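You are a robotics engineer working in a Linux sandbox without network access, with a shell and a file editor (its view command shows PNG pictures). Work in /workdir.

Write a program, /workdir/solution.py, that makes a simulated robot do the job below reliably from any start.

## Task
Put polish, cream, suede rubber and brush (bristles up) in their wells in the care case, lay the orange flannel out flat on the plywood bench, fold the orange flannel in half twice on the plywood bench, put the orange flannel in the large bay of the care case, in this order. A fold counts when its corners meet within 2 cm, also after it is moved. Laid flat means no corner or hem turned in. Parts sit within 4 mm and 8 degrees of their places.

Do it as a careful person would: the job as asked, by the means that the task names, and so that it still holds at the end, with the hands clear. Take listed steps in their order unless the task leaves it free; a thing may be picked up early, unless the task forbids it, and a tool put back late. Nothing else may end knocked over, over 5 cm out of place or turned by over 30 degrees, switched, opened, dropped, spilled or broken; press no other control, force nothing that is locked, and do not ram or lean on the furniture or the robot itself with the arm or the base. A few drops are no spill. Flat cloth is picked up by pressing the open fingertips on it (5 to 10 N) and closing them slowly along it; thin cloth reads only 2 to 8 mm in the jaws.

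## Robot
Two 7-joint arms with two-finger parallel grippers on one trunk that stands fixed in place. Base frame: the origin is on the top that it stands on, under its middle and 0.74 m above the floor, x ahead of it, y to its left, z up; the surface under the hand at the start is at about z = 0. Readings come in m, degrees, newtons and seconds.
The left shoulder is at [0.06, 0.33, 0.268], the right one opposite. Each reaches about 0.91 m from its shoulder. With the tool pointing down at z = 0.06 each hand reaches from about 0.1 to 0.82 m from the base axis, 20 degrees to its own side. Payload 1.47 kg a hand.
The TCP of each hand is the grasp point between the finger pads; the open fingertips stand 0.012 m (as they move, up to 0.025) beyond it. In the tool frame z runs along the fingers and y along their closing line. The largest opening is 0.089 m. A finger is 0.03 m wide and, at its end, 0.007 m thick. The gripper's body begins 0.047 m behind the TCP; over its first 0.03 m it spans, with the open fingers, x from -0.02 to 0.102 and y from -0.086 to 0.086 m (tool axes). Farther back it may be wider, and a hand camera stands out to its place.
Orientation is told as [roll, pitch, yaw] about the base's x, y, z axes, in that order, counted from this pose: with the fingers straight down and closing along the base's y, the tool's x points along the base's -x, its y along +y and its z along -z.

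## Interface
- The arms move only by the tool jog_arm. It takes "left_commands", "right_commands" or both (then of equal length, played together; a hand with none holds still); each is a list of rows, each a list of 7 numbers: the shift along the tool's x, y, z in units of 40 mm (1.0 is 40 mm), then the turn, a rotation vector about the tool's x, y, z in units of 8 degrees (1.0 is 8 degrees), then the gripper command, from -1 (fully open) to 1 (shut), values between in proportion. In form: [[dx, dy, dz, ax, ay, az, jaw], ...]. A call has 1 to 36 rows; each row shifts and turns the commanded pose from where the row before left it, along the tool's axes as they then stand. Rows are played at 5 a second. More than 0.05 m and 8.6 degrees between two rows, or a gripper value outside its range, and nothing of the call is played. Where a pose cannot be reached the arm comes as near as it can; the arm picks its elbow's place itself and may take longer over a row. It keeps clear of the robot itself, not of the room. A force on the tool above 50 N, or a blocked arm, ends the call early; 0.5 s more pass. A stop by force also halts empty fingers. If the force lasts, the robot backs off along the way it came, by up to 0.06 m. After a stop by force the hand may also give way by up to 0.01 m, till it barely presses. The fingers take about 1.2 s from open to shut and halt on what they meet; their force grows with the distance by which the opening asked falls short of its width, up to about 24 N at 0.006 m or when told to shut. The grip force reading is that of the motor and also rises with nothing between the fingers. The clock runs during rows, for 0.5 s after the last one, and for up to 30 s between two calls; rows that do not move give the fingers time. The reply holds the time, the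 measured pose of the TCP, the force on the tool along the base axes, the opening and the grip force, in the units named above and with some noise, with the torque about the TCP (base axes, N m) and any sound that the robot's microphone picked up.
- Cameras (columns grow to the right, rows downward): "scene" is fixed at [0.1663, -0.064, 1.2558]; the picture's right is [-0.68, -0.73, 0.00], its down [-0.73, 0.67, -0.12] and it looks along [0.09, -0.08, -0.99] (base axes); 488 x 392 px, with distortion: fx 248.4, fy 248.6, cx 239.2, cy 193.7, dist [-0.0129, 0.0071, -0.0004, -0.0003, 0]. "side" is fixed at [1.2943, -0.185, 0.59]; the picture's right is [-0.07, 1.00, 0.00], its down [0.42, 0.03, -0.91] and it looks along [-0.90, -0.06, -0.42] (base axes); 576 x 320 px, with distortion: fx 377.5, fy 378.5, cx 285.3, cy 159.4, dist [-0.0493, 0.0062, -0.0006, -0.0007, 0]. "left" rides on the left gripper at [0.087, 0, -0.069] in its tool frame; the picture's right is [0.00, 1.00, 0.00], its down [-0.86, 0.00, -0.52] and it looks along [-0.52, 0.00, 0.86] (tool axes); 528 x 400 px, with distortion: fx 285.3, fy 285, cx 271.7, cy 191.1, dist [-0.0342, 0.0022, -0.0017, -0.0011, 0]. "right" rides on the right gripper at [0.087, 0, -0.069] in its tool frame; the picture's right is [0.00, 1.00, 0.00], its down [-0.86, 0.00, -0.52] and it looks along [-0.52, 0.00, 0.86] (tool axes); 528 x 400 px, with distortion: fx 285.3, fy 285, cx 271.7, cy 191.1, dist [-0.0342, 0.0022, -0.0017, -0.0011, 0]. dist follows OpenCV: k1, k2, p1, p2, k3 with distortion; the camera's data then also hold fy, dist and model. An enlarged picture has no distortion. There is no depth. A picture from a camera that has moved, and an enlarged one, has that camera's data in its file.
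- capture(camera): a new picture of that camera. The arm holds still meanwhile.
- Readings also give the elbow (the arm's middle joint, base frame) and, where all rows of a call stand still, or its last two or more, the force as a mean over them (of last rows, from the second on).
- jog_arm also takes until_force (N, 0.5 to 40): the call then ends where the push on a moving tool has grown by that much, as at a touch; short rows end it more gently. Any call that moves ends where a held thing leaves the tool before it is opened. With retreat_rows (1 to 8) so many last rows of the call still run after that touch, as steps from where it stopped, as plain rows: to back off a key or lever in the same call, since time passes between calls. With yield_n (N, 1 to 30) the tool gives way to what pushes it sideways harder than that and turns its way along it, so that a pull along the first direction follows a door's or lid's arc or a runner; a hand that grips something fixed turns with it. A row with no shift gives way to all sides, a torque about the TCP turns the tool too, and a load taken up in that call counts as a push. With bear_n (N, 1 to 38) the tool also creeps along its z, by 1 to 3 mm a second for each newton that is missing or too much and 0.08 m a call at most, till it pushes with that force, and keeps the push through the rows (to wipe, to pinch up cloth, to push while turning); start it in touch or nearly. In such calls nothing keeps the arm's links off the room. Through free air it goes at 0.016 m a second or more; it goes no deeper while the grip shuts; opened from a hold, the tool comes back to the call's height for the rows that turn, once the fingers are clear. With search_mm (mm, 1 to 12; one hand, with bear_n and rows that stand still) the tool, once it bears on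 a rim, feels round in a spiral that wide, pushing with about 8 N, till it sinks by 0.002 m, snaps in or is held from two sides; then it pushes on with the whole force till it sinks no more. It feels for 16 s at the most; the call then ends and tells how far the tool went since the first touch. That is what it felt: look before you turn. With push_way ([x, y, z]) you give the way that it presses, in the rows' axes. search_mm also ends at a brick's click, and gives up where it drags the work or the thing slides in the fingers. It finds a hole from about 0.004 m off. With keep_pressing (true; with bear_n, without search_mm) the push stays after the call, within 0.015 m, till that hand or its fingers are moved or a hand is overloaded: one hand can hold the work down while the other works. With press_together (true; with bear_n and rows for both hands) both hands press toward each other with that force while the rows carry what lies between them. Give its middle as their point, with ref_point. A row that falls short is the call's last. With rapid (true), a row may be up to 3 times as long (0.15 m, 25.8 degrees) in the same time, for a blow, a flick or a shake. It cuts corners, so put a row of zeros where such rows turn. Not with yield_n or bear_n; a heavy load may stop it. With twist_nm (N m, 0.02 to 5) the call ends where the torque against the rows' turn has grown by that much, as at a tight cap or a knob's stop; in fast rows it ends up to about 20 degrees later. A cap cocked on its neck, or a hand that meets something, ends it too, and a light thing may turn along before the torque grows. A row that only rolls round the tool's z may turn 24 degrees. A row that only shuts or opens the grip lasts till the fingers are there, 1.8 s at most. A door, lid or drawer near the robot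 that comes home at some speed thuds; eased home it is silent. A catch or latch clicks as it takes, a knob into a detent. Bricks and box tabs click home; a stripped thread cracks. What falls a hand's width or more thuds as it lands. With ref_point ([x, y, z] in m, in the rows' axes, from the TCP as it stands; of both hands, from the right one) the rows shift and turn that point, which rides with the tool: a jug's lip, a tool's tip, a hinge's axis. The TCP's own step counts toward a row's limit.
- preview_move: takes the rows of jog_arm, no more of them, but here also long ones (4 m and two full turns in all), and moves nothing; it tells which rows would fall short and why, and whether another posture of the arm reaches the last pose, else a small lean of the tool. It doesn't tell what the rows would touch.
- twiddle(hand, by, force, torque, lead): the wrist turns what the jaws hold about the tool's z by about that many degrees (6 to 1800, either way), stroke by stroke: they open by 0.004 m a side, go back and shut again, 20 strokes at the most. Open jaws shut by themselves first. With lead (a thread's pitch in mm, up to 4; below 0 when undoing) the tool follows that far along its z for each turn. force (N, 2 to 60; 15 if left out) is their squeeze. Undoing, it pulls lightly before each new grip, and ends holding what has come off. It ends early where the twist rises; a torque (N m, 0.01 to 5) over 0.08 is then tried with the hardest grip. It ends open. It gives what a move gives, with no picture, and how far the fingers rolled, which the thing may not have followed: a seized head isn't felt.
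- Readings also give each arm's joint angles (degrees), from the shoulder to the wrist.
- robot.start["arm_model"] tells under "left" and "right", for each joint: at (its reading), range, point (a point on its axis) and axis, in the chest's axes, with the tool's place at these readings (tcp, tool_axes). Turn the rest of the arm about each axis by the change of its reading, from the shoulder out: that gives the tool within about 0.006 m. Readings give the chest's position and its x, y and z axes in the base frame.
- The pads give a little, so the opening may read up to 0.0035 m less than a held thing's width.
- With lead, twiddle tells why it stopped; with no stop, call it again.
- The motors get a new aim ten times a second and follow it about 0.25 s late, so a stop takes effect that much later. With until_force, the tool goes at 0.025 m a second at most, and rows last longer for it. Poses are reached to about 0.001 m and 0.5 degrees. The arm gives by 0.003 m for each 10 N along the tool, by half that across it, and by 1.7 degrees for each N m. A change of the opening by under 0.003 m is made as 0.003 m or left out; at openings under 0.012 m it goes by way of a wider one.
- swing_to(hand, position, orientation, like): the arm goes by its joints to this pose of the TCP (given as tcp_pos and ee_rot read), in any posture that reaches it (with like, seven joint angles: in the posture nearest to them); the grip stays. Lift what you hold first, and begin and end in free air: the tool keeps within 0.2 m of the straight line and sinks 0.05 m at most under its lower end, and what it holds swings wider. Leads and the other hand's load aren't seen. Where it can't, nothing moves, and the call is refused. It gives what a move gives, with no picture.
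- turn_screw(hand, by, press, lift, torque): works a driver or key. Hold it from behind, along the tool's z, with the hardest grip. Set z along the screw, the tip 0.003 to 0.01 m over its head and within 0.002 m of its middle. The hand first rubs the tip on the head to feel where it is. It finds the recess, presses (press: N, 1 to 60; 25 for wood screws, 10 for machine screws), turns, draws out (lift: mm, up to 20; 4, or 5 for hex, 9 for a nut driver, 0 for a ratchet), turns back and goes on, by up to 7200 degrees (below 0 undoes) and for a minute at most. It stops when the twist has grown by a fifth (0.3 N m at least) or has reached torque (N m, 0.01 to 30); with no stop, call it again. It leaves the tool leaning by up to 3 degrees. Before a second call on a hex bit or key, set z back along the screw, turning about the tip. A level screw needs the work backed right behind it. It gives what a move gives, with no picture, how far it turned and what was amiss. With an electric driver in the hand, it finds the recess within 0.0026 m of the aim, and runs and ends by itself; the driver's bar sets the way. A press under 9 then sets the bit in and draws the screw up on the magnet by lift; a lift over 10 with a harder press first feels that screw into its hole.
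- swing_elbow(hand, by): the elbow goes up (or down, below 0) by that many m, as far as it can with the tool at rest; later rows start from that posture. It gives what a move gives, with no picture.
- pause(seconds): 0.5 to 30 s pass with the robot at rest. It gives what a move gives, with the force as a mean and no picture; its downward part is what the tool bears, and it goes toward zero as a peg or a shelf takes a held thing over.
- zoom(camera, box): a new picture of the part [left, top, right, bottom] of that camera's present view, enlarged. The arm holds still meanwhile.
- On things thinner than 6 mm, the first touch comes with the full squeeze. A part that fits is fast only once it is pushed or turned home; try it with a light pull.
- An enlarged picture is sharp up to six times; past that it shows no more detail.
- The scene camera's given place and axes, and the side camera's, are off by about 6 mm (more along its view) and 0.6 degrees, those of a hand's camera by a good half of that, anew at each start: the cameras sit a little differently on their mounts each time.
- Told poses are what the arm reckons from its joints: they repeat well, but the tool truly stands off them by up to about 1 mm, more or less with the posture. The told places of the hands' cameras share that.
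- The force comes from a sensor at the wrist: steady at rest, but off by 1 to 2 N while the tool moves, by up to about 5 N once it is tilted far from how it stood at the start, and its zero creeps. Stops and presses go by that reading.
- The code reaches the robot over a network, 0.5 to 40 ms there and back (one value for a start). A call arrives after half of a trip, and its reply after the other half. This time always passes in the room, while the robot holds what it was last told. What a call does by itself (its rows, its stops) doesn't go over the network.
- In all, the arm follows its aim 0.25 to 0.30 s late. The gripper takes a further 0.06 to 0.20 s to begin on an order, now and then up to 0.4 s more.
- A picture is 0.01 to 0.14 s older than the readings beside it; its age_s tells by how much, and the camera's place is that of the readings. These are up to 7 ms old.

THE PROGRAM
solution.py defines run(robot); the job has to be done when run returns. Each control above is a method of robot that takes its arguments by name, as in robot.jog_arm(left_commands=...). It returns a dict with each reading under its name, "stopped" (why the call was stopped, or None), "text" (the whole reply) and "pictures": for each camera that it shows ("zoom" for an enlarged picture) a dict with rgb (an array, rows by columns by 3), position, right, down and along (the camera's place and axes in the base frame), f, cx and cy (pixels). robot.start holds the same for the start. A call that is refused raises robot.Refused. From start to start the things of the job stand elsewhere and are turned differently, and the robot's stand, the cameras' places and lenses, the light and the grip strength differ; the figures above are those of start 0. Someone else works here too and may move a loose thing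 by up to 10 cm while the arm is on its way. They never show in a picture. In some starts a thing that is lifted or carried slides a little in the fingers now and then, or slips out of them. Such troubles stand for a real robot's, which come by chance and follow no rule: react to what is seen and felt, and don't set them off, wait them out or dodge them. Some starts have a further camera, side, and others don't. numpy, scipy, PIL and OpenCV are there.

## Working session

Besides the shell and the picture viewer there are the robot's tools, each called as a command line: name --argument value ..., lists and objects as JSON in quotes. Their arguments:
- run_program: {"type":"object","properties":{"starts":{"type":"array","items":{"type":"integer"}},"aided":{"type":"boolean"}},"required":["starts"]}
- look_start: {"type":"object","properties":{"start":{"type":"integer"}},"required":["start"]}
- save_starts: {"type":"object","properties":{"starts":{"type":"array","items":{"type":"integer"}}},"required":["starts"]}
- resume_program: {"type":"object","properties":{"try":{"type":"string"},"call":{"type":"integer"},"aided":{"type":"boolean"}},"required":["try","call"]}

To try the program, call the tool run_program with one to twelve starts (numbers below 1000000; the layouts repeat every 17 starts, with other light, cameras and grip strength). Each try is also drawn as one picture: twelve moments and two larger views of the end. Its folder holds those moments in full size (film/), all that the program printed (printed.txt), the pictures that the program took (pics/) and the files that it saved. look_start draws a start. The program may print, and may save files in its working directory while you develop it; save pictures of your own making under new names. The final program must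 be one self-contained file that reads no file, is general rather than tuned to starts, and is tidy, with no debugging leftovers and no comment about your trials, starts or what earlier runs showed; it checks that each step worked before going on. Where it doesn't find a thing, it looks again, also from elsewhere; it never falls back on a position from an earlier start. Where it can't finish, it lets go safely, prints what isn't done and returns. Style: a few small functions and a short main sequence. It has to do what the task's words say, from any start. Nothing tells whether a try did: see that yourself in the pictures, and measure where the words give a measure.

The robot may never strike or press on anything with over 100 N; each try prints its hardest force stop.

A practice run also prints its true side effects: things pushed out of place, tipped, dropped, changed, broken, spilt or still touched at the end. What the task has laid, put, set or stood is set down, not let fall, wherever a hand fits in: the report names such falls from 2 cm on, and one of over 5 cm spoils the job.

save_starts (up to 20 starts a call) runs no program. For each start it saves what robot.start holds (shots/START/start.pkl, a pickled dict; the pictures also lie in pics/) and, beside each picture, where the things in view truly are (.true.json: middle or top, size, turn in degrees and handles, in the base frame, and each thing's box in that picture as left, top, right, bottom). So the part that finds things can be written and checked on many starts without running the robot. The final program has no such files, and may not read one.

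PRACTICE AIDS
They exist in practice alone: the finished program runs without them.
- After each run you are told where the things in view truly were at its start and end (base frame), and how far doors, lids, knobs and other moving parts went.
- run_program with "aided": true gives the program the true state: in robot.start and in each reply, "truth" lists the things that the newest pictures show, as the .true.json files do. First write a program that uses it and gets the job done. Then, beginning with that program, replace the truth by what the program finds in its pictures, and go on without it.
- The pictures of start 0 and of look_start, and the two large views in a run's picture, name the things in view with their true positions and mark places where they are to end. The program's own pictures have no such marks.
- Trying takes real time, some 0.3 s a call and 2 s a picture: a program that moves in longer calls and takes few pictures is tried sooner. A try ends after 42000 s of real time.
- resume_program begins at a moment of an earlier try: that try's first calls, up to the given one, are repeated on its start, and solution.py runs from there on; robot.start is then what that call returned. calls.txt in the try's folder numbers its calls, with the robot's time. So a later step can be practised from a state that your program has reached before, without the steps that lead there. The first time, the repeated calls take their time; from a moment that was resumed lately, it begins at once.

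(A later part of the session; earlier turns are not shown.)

View /tmp/m.png

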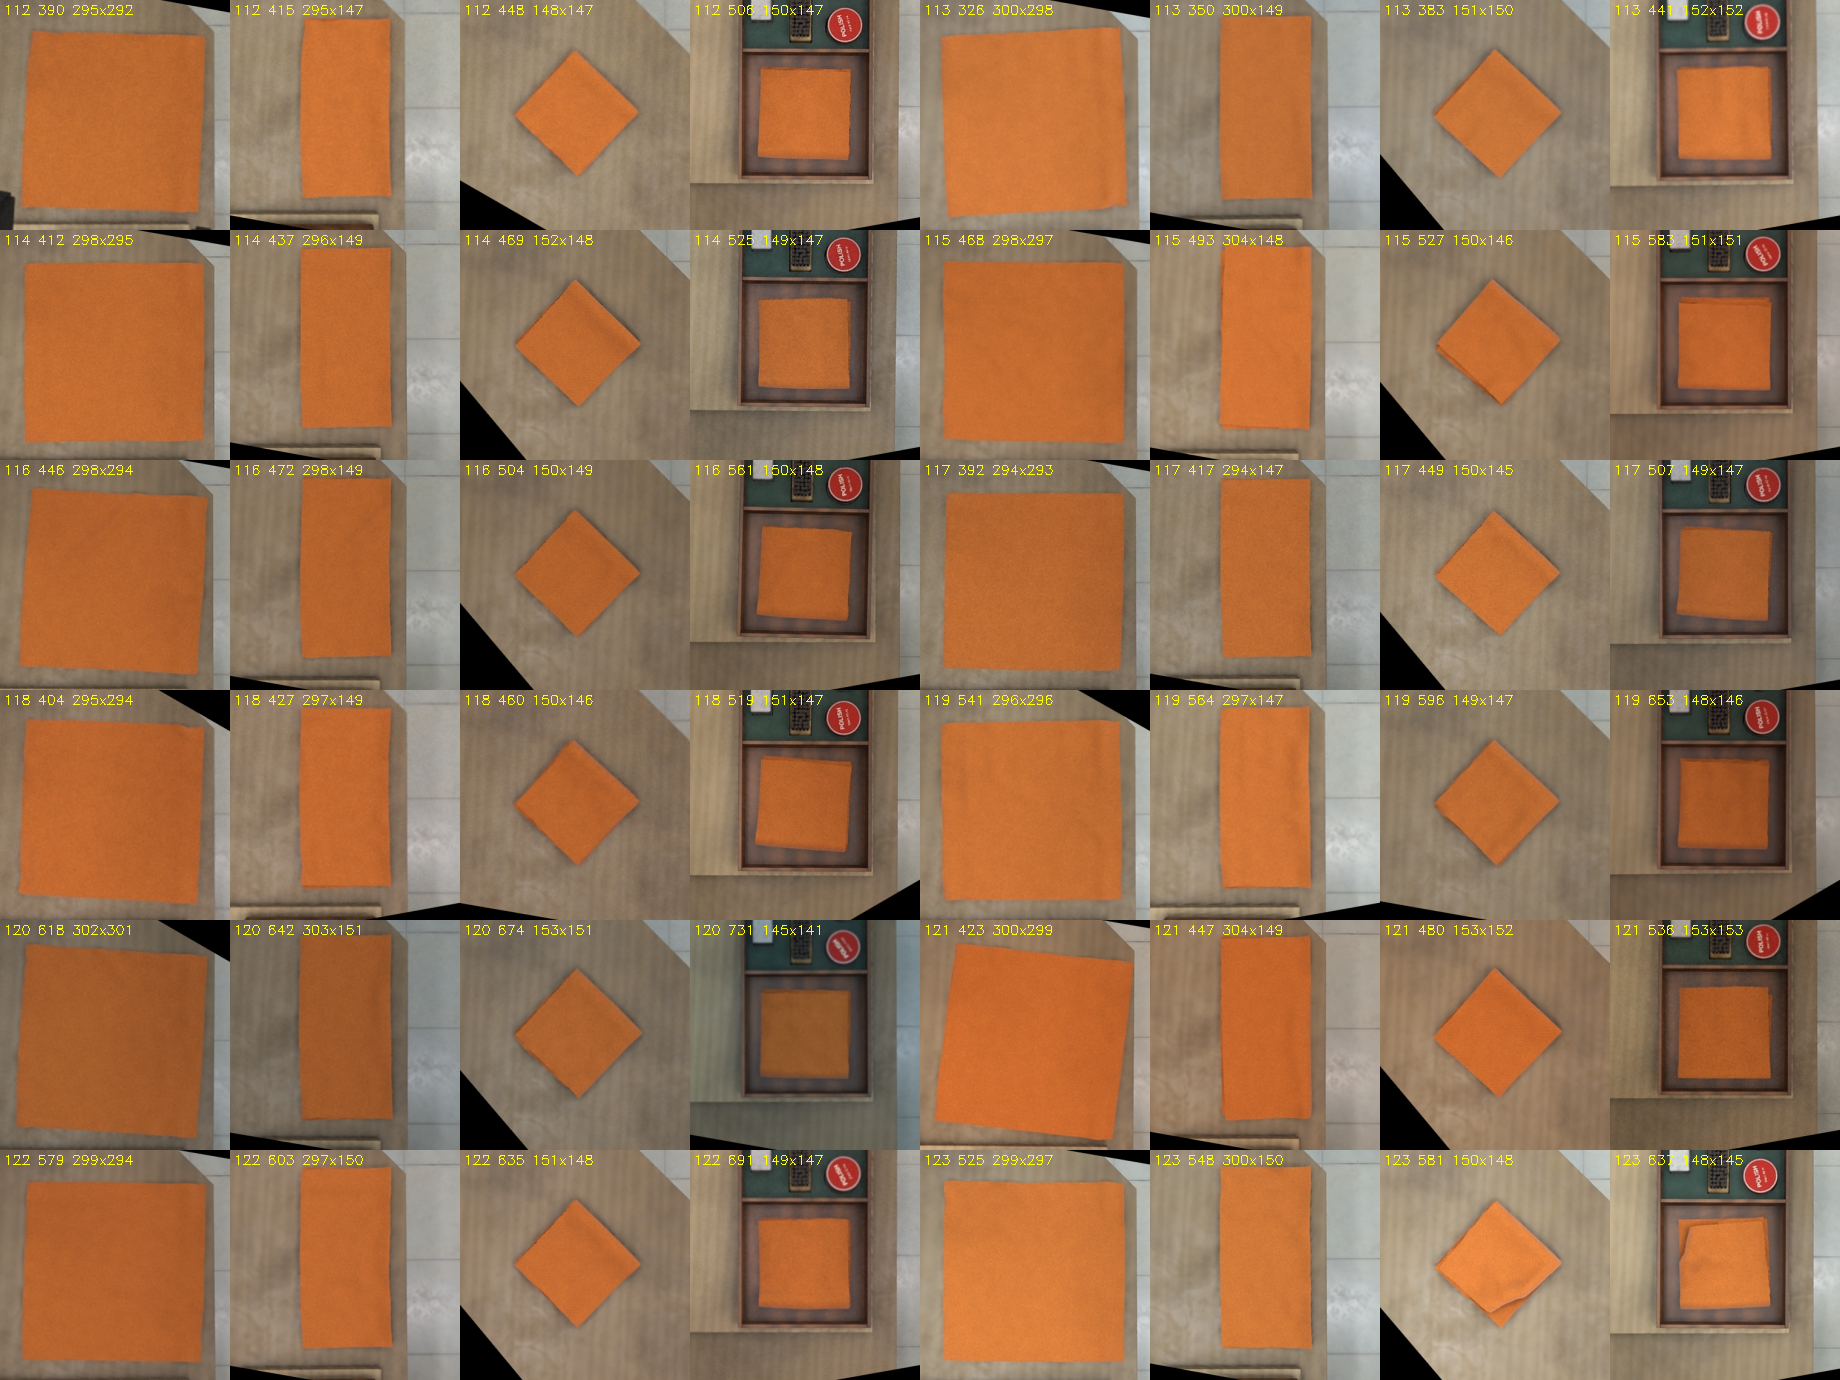

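View /workdir/runs/096_start120/film.png

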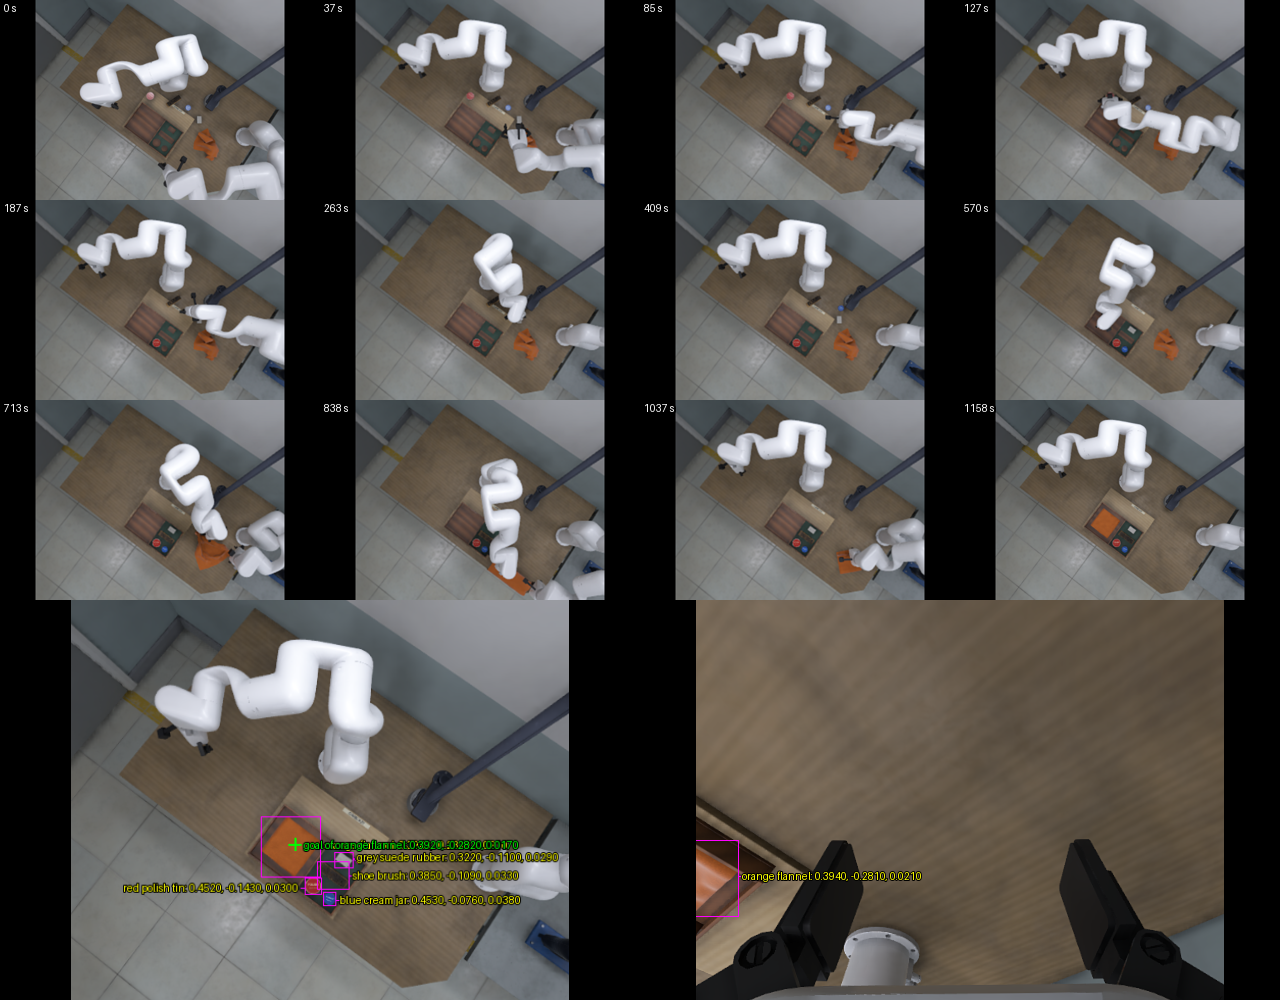

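```bash
cd /workdir && ls runs | tail -5 && wc -l src/*.py solution.py && diff <(cat src/p*.py) solution.py && echo same; ls runs/096* | head -30
```

```text
096_start119
096_start120
096_start121
096_start122
096_start123
   307 src/p1.py
   112 src/p2.py
   286 src/p3.py
   257 src/p4.py
   142 src/p5.py
   478 src/p6.py
  1582 solution.py
  3164 total
same
runs/096_start112:
calls.txt
film
film.png
pics
printed.txt
solution.py

runs/096_start113:
calls.txt
film
film.png
pics
printed.txt
solution.py

runs/096_start114:
calls.txt
film
film.png
pics
printed.txt
solution.py

runs/096_start115:
calls.txt
film
film.png
pics
printed.txt
```

```bash
cd /workdir && cat src/p6*.py
```

```text
# ---------------------------------------------------------------- holding the flannel

EMPTY = 0.0007  # the most that the jaws read with nothing in them
PLEAT = 0.00185  # the least that they read with a sound pleat
PINCH, WIDER = 0.034, 0.011  # the opening for a pinch, and how much more it is at each further try
FLAP, MARGIN = 0.03, 0.017  # how far a pinch lies from the hem and from the side
HEM_SPAN, WIDEST_SPAN = FLANNEL - 2 * MARGIN - 0.005, 0.29


def touching(point, yaw, jaw=0, lean=0, toward=0):
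    """The pose with the lowest edge of the fingertips at a point."""
    p = pose(point, yaw, jaw, lean, toward)
    tool = axes(p)
    return shifted(p, tool[:, 0] * np.clip(0.06 * tool[2, 0], -0.011, 0.011) - tool[:, 2] * tip_length(jaw))


def with_finger_still(p, jaw, way):
    """The jaws open to this width by moving only the finger that lies toward `way`."""
    line = axes(p)[:, 1]
    return with_jaw(shifted(p, line * np.sign(line @ way) * (jaw - p[6]) / 2), jaw)


def raised(p, by):
    return shifted(p, by * UP)


def held_at(hand, point, yaw):
    """The shut fingertips at a point, leaning as far as the arm needs to reach it."""
    out, high = (point - [0.06, 0.33 * SIDE[hand], 0]) * [1, 1, 0], min(1, point[2] / 0.25)
    beyond = norm(out) - np.clip(norm(out), 0.25 + 0.14 * high, 0.66 - 0.16 * high)
    return touching(point, yaw, 0, np.clip(190 * beyond, -40, 40), bearing(out))


def pinches(hand, point, line, jaw):
    """Yields (cost, pose) of the ways to stand both fingertips on a point, to shut along this bearing."""
    for yaw, lean in itertools.product(wrist_yaws(hand, line + 90), (0, 12, -12, 24, -24)):
        p = touching(point, yaw, jaw, lean, yaw)
        if room({hand: p}) > 0:
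            yield 0.0006 * abs(lean), p


def go(arms, way, least=EMPTY, **options):
    """A move that has to go through with the flannel still in the jaws that held it."""
    if not arms.move(way, **options) or any(arms.width(hand) < least for hand in arms.holding):
        raise Mishap


def begin(arms, options):
    """Takes the hands to the start of the roomiest of their (cost, way) options. Returns those ways, or None."""
    choices = [[(cost, way, arm) for cost, way in options[hand] if (arm := swept(hand, way, 1))[1] > -0.008]
               for hand in options]
    plans = [(min(0.02, room_of(bodies)), sum(costs), dict(zip(options, ways)))
             for costs, ways, bodies in (zip(*choice) for choice in itertools.product(*choices))]
    for _, _, ways in sorted((plan for plan in plans if plan[0] > -0.005), key=lambda plan: plan[1] - plan[0])[:5]:
        if (way_room(ways, 6) > -0.008 and arms.travel({hand: way[0] for hand, way in ways.items()})
                and arms.can_go({hand: way[1:] for hand, way in ways.items()})):
            return ways
    return None


def press(arms, poses, force):
    """Brings the fingertips down till they stand on the cloth."""
    arms.move({hand: raised(p, 0.014) for hand, p in poses.items()}, step=0.012, until_force=6)
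    for _ in range(8):
        arms.move({hand: arms.at[hand] for hand in poses}, rest=5, bear_n=force)
        if all(arms.force(hand)[2] > 0.7 * force for hand in poses):
            break


def squeeze(arms, hands, jaws, force):
    """Takes the jaws through these openings while the fingertips bear on the cloth."""
    arms.move({hand: [with_jaw(arms.at[hand], jaw) for jaw in jaws] for hand in hands}, bear_n=force)


def pinch(arms, poses, tries):
    """Presses the open fingertips on the cloth, shuts them slowly along it and lifts the pleat."""
    press(arms, poses, 6)
    empty = list(poses)
    for opening in PINCH + WIDER * np.arange(tries):
        squeeze(arms, empty, [opening, *np.arange(opening, 0.006, -0.006), 0, 0, 0], 8)
        empty = [hand for hand in empty if arms.width(hand) < PLEAT]
        if not empty:
            arms.holding |= set(poses)
            return go(arms, {hand: raised(arms.at[hand], 0.035) for hand in poses}, PLEAT, step=0.01, rest=2)
        squeeze(arms, empty, np.linspace(0, opening + WIDER, 8), 5)
    arms.move({hand: with_jaw(arms.at[hand], max(PINCH, arms.at[hand][6])) for hand in poses}, rest=2)
    arms.move({hand: raised(arms.at[hand], 0.05) for hand in poses}, step=0.015)
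    raise Mishap


def pin(arms, way):
    """Stands the shut fingers on the cloth, leaning toward this bearing so that only the rear one presses."""
    arms.move({hand: touching(fingertips(arms.at[hand]), arms.at[hand][3], 0, 12, way) for hand in arms.holding})
    arms.move({hand: arms.at[hand] for hand in arms.holding}, rest=3, bear_n=4)


def unpin(arms, way):
    """Opens the front fingers, which lets the cloth spring out, and lifts off."""
    hands = sorted(arms.holding)
    arms.holding.clear()
    jaws = [0, 0.01, 0.02, 0.03, 0.04]
    arms.move({hand: [with_finger_still(arms.at[hand], jaw, heading(way)) for jaw in jaws] for hand in hands},
              rest=5, bear_n=4)
    arms.move({hand: raised(arms.at[hand], 0.05) for hand in hands}, step=0.015)


def let_go(arms):
    """Lowers whatever the hands hold till they touch down, and opens them there."""
    hands, wider = sorted(arms.holding), np.array([0.01, 0.02, 0.03, 0.035])
    arms.holding.clear()
    if hands:
        arms.move({hand: raised(arms.at[hand], 0.03 - arms.at[hand][2]) for hand in hands}, step=0.005, until_force=5)
        arms.move({hand: [with_jaw(arms.at[hand], jaw) for jaw in arms.width(hand) + wider] for hand in hands}, rest=2)
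        arms.move({hand: raised(arms.at[hand], 0.05) for hand in hands}, step=0.015)


def drag(arms, moves, lines, jaw, spin=0):
    """Presses fingertips lightly on the flannel and slides it, each from a point to another. False if out of reach."""
    ways = begin(arms, {hand: [
        (3 * cost + 0.00002 * abs(abs(p[3]) - 180), [raised(p, 0.08), p, p + np.r_[end - start, spin, 0, 0, 0]])
        for line in lines for cost, p in pinches(hand, start, line, jaw) if not (cost and spin)]
        for hand, (start, end) in moves.items()})
    if ways:
        press(arms, {hand: way[1] for hand, way in ways.items()}, 4)
        arms.move({hand: np.r_[way[2][:2], arms.at[hand][2], way[2][3:]] for hand, way in ways.items()},
                  step=0.01, rest=2, bear_n=4)
        go(arms, {hand: raised(arms.at[hand], 0.04) for hand in ways}, step=0.015)
    return bool(ways)


def hem_way(middle, span, yaws, steps):
    """The ways of hands that carry a hem of this span through (ahead, height) steps from a point."""
    return {hand: [held_at(hand, middle + [x, SIDE[hand] * span / 2, z], yaw) for x, z in steps]
            for hand, yaw in yaws.items()}


def lift_way(start, end, half, twist):
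    """A hand's way up, bowed so that the line to the other hand (2 * half at the end) keeps its length as it turns."""
    return [shifted(start + part * (end - start),
                    turn((1 - part) * twist * UP) @ half - part * half - (1 - part) * turn(twist * UP) @ half)
            for part in (0.25, 0.5, 0.75, 1)]


def stretch(arms, span, most):
    """Draws the hands apart till the cloth between them is taut, or up to this span. Returns their distance."""
    slack = arms.force("right")[1] - arms.force("left")[1]
    while span < most:
        go(arms, {hand: shifted(arms.at[hand], [0, 0.003 * SIDE[hand], 0]) for hand in SIDE}, rest=2)
        if arms.force("right")[1] - arms.force("left")[1] > slack + 2.5:
            break
        span += 0.006
    return span


def hang_up(arms, spots, middle, steps, neat):
    """Pinches two spots, turns them to face ahead and holds the flannel taut between them at the first step.

    Returns the span and the hands' yaws, or None if a step is out of reach.
    """
    apart, most = spots["left"].at - spots["right"].at, HEM_SPAN if neat else WIDEST_SPAN
    span = min(most + 0.01, norm(apart) - 0.001)

    def way_from(hand, p):
        slack, taut, wide = (hem_way(middle, length, {hand: p[3] - spots[hand].into}, steps)[hand]
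                             for length in (span, min(most, span + 0.012), HEM_SPAN))
        half, twist = span / 2 * heading(90 * SIDE[hand]), wrap(bearing(apart) - 90)
        return [raised(p, 0.08), p, *lift_way(with_jaw(raised(p, 0.035), 0), slack[0], half, twist), *taut, *wide[::-1]]

    ways = begin(arms, {hand: [
        (cost + 0.0002 * abs(askew), way_from(hand, p)) for askew in ([0] if neat else [0, 45, -45, 90])
        for cost, p in pinches(hand, spot.at, spot.into + askew, PINCH)] for hand, spot in spots.items()})
    if not ways:
        return None
    pinch(arms, {hand: way[1] for hand, way in ways.items()}, 2 if neat else 3)
    go(arms, {hand: way[2:6] for hand, way in ways.items()}, step=0.025, rest=3)
    return stretch(arms, span, most), {hand: way[-1][3] for hand, way in ways.items()}


# ---------------------------------------------------------------- laying the flannel flat

INWARD = [(0.03, 0.36), (FRONT + 0.06, 0.35), (FRONT + 0.06, 0.1), (FRONT, 0.06), (-0.1, 0.04), (-0.165, 0.008)]
OUTWARD = [(-0.06, 0.325), (-0.125, 0.285), (-0.13, 0.268), (-0.04, 0.232), (0.02, 0.195), (0.08, 0.14), (0.12, 0.075),
           (FRONT + 0.005, 0.025), (FRONT + 0.022, 0.004)]
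TRAIL = [(0, -0.1, 0.33), (0, -0.13, 0.3), (0, 0, 0.22), (0, 0.1, 0.12), (0, 0.16, 0.04)]
WHOLE_HEM = 0.28  # the least distance of two corners that have a straight hem between them
SHORT_HEM = 0.225  # the least that is left of it when a side hem is turned in
ONE_HEM_IN = 0.9  # the share of the flannel's area that shows after a good draw


def is_free(point, site):
    """Whether a pinch here has the bare bench under it."""
    x, y, _ = point - site.place
    return x < FRONT - 0.02 and -0.162 < y < 0.23 and (point - site.edge) @ heading(OUT) < -0.02


def bulge(flannel, a, b):
    """How far the flannel stands out beyond the line through two tips, on its lesser side."""
    sides = (flannel.outline - a.at) @ heading(bearing(a.at - b.at) + 90)
    return min(sides.max(), -sides.min())


def is_far_hem(flannel, a, b):
    """Whether two tips are surely the ends of a whole hem that lies straight along the flannel's far side."""
    return (WHOLE_HEM < norm(a.at - b.at) < FLANNEL + 0.01 and max(a.doubt, b.doubt) < 7
            and min(a.at[0], b.at[0]) > flannel.middle[0] and bulge(flannel, a, b) < 0.012)


def pair_doubt(flannel, a, b):
    """Small for two clear corners at one side of the flannel, best the far side, which was drawn out last."""
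    apart = a.at - b.at
    return (np.log((1 + a.doubt) * (1 + b.doubt)) + 40 * bulge(flannel, a, b) - 10 * (a.at[0] + b.at[0])
            + 3 * (norm(apart) > FLANNEL + 0.01) + 5 * (norm(apart) < SHORT_HEM and flannel.share > 0.4)
            + abs(wrap(bearing(apart) - 90)) / 120)


def tip_pairs(flannel, chance):
    """The tips for the left and the right hand, the most promising first. A little chance keeps it from going round."""
    pairs = [(a, b) for a, b in itertools.permutations([*flannel.tips[:6], Tip(corner_of(flannel, 0), 180, 15)], 2)
             if norm(a.at - b.at) > 0.135 and abs(wrap(bearing(a.at - b.at) - 90)) < 115]
    return sorted(pairs, key=lambda pair: pair_doubt(flannel, *pair) + chance.normal(0, 0.5))


def hem_spots(tips, insets):
    """The places for two pinches, so far (along, from) the hem between these tips, with the way to face ahead."""
    spots = {}
    skew = bearing([norm(tips[0].at - tips[1].at) - insets[0][0] - insets[1][0], insets[0][1] - insets[1][1]])
    for hand, tip, other, (along, inward) in zip(SIDE, tips, tips[::-1], insets):
        aside = 45 * np.sign(wrap(bearing(other.at - tip.at) - tip.into))
        at = tip.at + along * heading(tip.into + aside) + inward * heading(tip.into - aside)
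        spots[hand] = Tip(at, wrap(tip.into + aside + 90 * SIDE[hand] + skew))
    return spots


def rough_spots(flannel, tips, chance):
    """The same for any two tips. If a side hem seems turned in, they go askew, so that the untidier side hangs low."""
    length = norm(tips[0].at - tips[1].at)
    if not SHORT_HEM < length < 0.268:
        return hem_spots(tips, [(0.026, FLAP)] * 2)
    insets = [(0.026, np.interp(length, [SHORT_HEM, 0.25], [0.12, 0.085])), (0.095, FLAP)]
    more_right = sum(np.log1p(tip.doubt) * np.sign(norm(tip.at - tips[0].at) - norm(tip.at - tips[1].at))
                     for tip in flannel.tips)
    return hem_spots(tips, insets if more_right > chance.normal(0, 0.7) else insets[::-1])


def trail_way(hand, site, yaw):
    return [held_at(hand, point, yaw) for point in site.place + TRAIL]


def bring_in(arms, site):
    """The hand that still has the flannel draws it on to the free place, where it can't slide off the bench."""
    hand = max(SIDE, key=arms.width)
    arms.holding = {hand}
    arms.move({other: with_jaw(arms.at[other], PINCH) for other in SIDE if other != hand})
    arms.travel({})
    arms.move({hand: trail_way(hand, site, arms.at[hand][3])}, step=0.02)


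def spread(arms, site, spots, final):
    """Lifts the flannel by two spots, draws it over the bench and lets go. False if the spots can't be taken.

    It is drawn in over the bench's front edge, which smooths out whatever hangs down. The final spread goes
    outward and lets the hem go just beyond that edge, so that the pleats drop out of it.
    """
    steps, middle = (OUTWARD, site.place) if final else (INWARD, site.place + [0, 0.015, 0])
    hung = all(is_free(spot.at, site) for spot in spots.values()) and hang_up(arms, spots, middle, steps, final)
    if not hung:
        return False
    if not arms.move(hem_way(middle, *hung, steps[1:-1]), step=0.018) or min(map(arms.width, SIDE)) < EMPTY:
        arms.move(hem_way(middle, *hung, steps[:1]), step=0.02)
        bring_in(arms, site)
        raise Mishap
    go(arms, hem_way(middle, *hung, steps[-2:]), step=0.01)
    arms.holding.clear()
    onward = unit([steps[-1][0], 0, 0])
    ways = {hand: [with_finger_still(arms.at[hand], jaw, onward) for jaw in (0.01, 0.02, 0.03, 0.04, 0.04)]
            for hand in SIDE}
    arms.move({hand: way + [shifted(way[-1], 0.012 * onward + z * UP) for z in (0.02, 0.07)]
               for hand, way in ways.items()}, step=0.015)
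    return True


def draw_back(arms, site):
    """Pulls the flannel by its near hem off the bench's front edge."""
    flannel = find_flannel(arms, site.case, site.place + [0.05, 0, 0])
    ends = np.array([[np.percentile(flannel.outline[:, 0], 8), flannel.middle[1], 0], site.place - [FRONT, 0, 0]])
    for inside in (0.03, 0.055, 0.085):
        if drag(arms, {hand: ends + [inside, 0.085 * side, 0] for hand, side in SIDE.items()}, [0, 90], 0.01):
            break


def trail(arms, site, flannel):
    """Takes a flannel that offers no two tips up with one hand, and draws it out across the free place."""
    spots = [tip.at + FLAP * heading(tip.into) for tip in flannel.tips[:3]]
    for at, hand in itertools.product([*(at for at in spots if is_free(at, site)), flannel.middle], SIDE):
        ways = begin(arms, {hand: [
            (cost, [raised(p, 0.08), p, held_at(hand, at + 0.35 * UP, p[3]), *trail_way(hand, site, p[3])])
            for line in (0, 90) for cost, p in pinches(hand, at, flannel.yaw + line, PINCH)]})
        if ways:
            pinch(arms, {hand: ways[hand][1]}, 3)
            go(arms, {hand: ways[hand][2:]}, step=0.02)
            return let_go(arms)


def flatten(arms, site, flannel, chance):
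    """One try at laying the flannel flat."""
    pairs = tip_pairs(flannel, chance)
    hems = [pair for pair in pairs if abs(flannel.share - ONE_HEM_IN) < 0.05 and is_far_hem(flannel, *pair)]
    if any(spread(arms, site, hem_spots(pair, [(MARGIN, FLAP)] * 2), True) for pair in hems):
        draw_back(arms, site)
    elif not any(spread(arms, site, rough_spots(flannel, pair, chance), False) for pair in pairs):
        trail(arms, site, flannel)


# ---------------------------------------------------------------- folding the flannel

HALF = (FLANNEL - PINCH) / 2  # what hangs below a pinch on the middle line
LAY = [(-0.08, HALF + 0.03), (-0.08, HALF + 0.008), (-0.01, HALF - 0.025), (0.045, HALF - 0.07), (0.09, 0.025),
       (0.12, 0.008)]
OVERHANG = {1: 0.024, 2: 0.035}  # of the strip's end and of the square's loose corner, beyond the bench's edge
CLEAR = 0.004  # between that edge and the lower fingertip
LOOSE_SIDE = 0.022  # from the middle of the strip's end toward its loose corners
CREEP = 0.004  # by which the upper half slides on as it is let go
FROM_BELOW = [(0.035, 0.1, 0.06), (0.035, -0.032, 0.06), (0, -0.032, 0.06), (0, -0.012, 0.045), (0, 0.002, 0.03),
              (0, 0.005, 0.009), (0, 0.005, 0)]  # out, height, opening
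FLIP = np.array([(0.03, 0.025, 45), (0.2, 0.075, 22), (0.5, 0.115, -6), (0.75, 0.08, -18), (0.94, 0.032, -15),
                 (1, 0.011, 0)])  # part of the way, height, lean


def fold_once(arms, site, flannel):
    """Lifts the flannel by its middle line, so that its halves hang together, and draws them down on to the bench."""
    (x, y, yaw), _ = rectangle(flannel.outline)
    yaw, reach = wrap(yaw, 90), FLANNEL / 2 - MARGIN
    spots = {hand: Tip([x, y, 0] + reach * heading(yaw + 90 * side), yaw) for hand, side in SIDE.items()}
    hung = hang_up(arms, spots, site.place, LAY, True)
    if not hung:
        raise Mishap
    go(arms, hem_way(site.place, *hung, LAY[1:]), step=0.01, rest=2)
    pin(arms, 0)
    unpin(arms, 0)


def strip_ends(flannel, way):
    """The middle of the strip's end that faces about this way, as if it did not droop, and of its other end."""
    way += wrap(flannel.yaw - way, 90)
    hem, far = end_of(flannel, way), end_of(flannel, way + 180)
    return hem._replace(at=hem.at + max(0, FLANNEL + 0.003 - norm(hem.at - far.at)) * heading(way)), far


def square_ends(flannel, way):
    """The square's corner that points about this way, and the one opposite."""
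    way += wrap(flannel.yaw + 45 - way, 90)
    return [Tip(flannel.middle + norm(flannel.size) / 2 * heading(out), out) for out in (way, way + 180)]


def slide_to_edge(arms, site, flannel, folds, way):
    """Slides the flannel till the end that faces this way juts over the cut corner. Returns it and the far end."""
    for _ in range(5):
        if not has_shape(flannel, folds, True):
            break
        hem, far = (strip_ends if folds == 1 else square_ends)(flannel, way)
        aim = site.edge + OVERHANG[folds] * heading(OUT)
        off, spin = (hem.at - aim) @ turn(OUT * UP), wrap(OUT - hem.into)
        if (np.abs(off[:2]) < [0.0035, 0.008]).all() and abs(spin) < 3.5:
            return hem, far
        goal = aim - turn(spin * UP) @ (hem.at - flannel.middle) - 0.025 * (abs(spin) > 90) * heading(OUT)
        if not drag(arms, {"left": (flannel.middle, goal)}, [flannel.yaw, flannel.yaw + 90], 0.07, spin):
            break
        flannel, way = find_flannel(arms, site.case, goal), OUT
    raise Mishap


def grip_faces(arms, site, hem, least):
    """Brings one finger up from below the jutting hem and shuts the other on it. Returns how deep it holds it."""
    out, depth = heading(hem.into), (hem.at - site.edge) @ heading(OUT) - CLEAR
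    shut = touching(hem.at - depth * out, hem.into + 90, 0, 50, hem.into + 180)
    way = [with_finger_still(shifted(shut, beyond * out + z * UP), jaw, UP) for beyond, z, jaw in FROM_BELOW]
    if not (arms.travel({"left": way[0]}) and arms.can_go({"left": way[1:]})):
        raise Mishap
    go(arms, {"left": way[1]}, step=0.02)
    go(arms, {"left": way[2]}, step=0.012, rest=2)
    go(arms, {"left": way[3:]}, step=0.006, rest=5)
    if arms.width("left") < least:
        arms.move({"left": way[-2::-1]}, step=0.012)
        raise Mishap
    arms.holding.add("left")
    return depth


def fold_again(arms, site, flannel):
    """Grips one end of the strip at the bench's cut corner and turns it over on to the other end."""
    hem, far = slide_to_edge(arms, site, flannel, 1, OUT + wrap(flannel.yaw - OUT, 180))
    hem, far = (Tip(end.at + LOOSE_SIDE * heading(end.into + way), end.into) for end, way in ((hem, 90), (far, -90)))
    depth = grip_faces(arms, site, hem, 0.0019)
    start, end = hem.at - depth * heading(hem.into), far.at - (depth + CREEP) * heading(far.into)
    facing = [hem.into + part * wrap(far.into + 180 - hem.into) for part in FLIP[:, 0]]
    go(arms, {"left": [touching(start + part * (end - start) + z * UP, way + 90, 0, lean, way + 180)
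                       for (part, z, lean), way in zip(FLIP, facing)]}, step=0.012, rest=2)
    pin(arms, far.into)
    unpin(arms, far.into)


def trailing(point, yaw, lean):
    """The left hand's shut fingertips at a point, leaning back along the flannel, and outward as its arm needs."""
    poses = [touching(point, yaw, 0, lean, yaw + 90 + outward) for outward in range(0, 60, 3)]
    return next((p for p in poses if room({"left": p}) > 0.01), poses[-1])


def put_in_bay(arms, site, flannel):
    """Grips the four loose corners at the bench's edge, and draws the flannel into the large bay over its corner."""
    as_folded = norm(flannel.middle - site.edge) > 0.14  # then those corners still point to the robot
    tip, far = slide_to_edge(arms, site, flannel, 2, 180 if as_folded else OUT)
    depth = grip_faces(arms, site, tip, 0.0036)
    case = find_case(arms, site.case, ["right"])
    arms.travel({})
    body, onward = norm(tip.at - far.at) - depth, heading(case[2] + 45)
    end = in_case(case, BAY, CASE_FLOOR) + ((body - depth) / 2 - 0.011) * onward
    way = [touching(tip.at - (depth + back) * heading(OUT) + z * UP, OUT + 90, 0, lean, OUT + 180)
           for back, z, lean in ((0.005, 0.03, 35), (0.04, 0.11, 10), (0.11, 0.25, 0))]
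    way += [trailing(end + ahead * onward + z * UP, case[2] + 135, lean) for ahead, z, lean in (
        (0.055 - body, body + 0.05, 30), (0.023 - body, body + 0.012, 30), (0.038 - body, body - 0.018, 30),
        (-0.03, 0.062, 38), (0, 0.024, 40))]
    go(arms, {"left": way[:3]}, step=0.012, rest=1)
    go(arms, {"left": way[3:5]}, step=0.015, rest=4)
    go(arms, {"left": way[5:]}, step=0.01, rest=2, until_force=10)
    arms.holding.clear()
    arms.move({"left": with_finger_still(way[-1], 0.016, -onward)}, rest=2)
    arms.move({"left": [shifted(arms.at["left"], ahead * onward + z * UP)
                        for ahead, z in ((0.033, 0.012), (0.045, 0.045))]}, step=0.008)


def is_packed(flannel, case):
    """Whether the flannel lies in the large bay, still tidily folded."""
    local = (flannel.outline - in_case(case, BAY, 0)) @ turn(case[2] * UP)
    return np.abs(local[:, :2]).max() < 0.105 and has_shape(flannel, 2)


def folds_seen(flannel, case, before):
    """How often the flannel on the bench is folded: once more than before, or still as often. None if it is untidy."""
    if on_case(flannel.outline, case).mean() > 0.1:
        return None
    states = [(0, False)] if before is None else [(min(before + 1, 2), False), (before, before > 0)]
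    return next((folds for folds, jutting in states if has_shape(flannel, folds, jutting)), None)


def pack_flannel(arms, case):
    """Lays the flannel flat, folds it twice and puts it in the bay, looking at it after each step."""
    site, folds = find_site(arms, case), None
    guess, chance = site.place, np.random.default_rng(0)
    for _ in range(36):
        if folds == 2:
            site = site._replace(case=find_case(arms, site.case))
        flannel = find_flannel(arms, site.case, guess)
        if folds == 2 and is_packed(flannel, site.case):
            return
        folds = folds_seen(flannel, site.case, folds)
        try:
            if folds is None:
                guess = site.place
                flatten(arms, site, flannel, chance)
            else:
                guess = [site.place + [0.06, 0, 0], site.edge - 0.19 * heading(OUT), in_case(site.case, BAY, 0)][folds]
                [fold_once, fold_again, put_in_bay][folds](arms, site, flannel)
        except Mishap:
            let_go(arms)
    missing = ["laid flat", "folded once", "folded twice", "in the large bay"][0 if folds is None else folds + 1]
    raise Unfinished(f"the flannel is not {missing}")


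# ---------------------------------------------------------------- the job

def run(robot):
    arms = Arms(robot)
    try:
        pack_flannel(arms, pack_parts(arms))
    except (Unfinished, robot.Refused) as reason:
        let_go(arms)
        print(f"Not finished: {reason}. The later steps are not done either.")
    arms.travel({})
```

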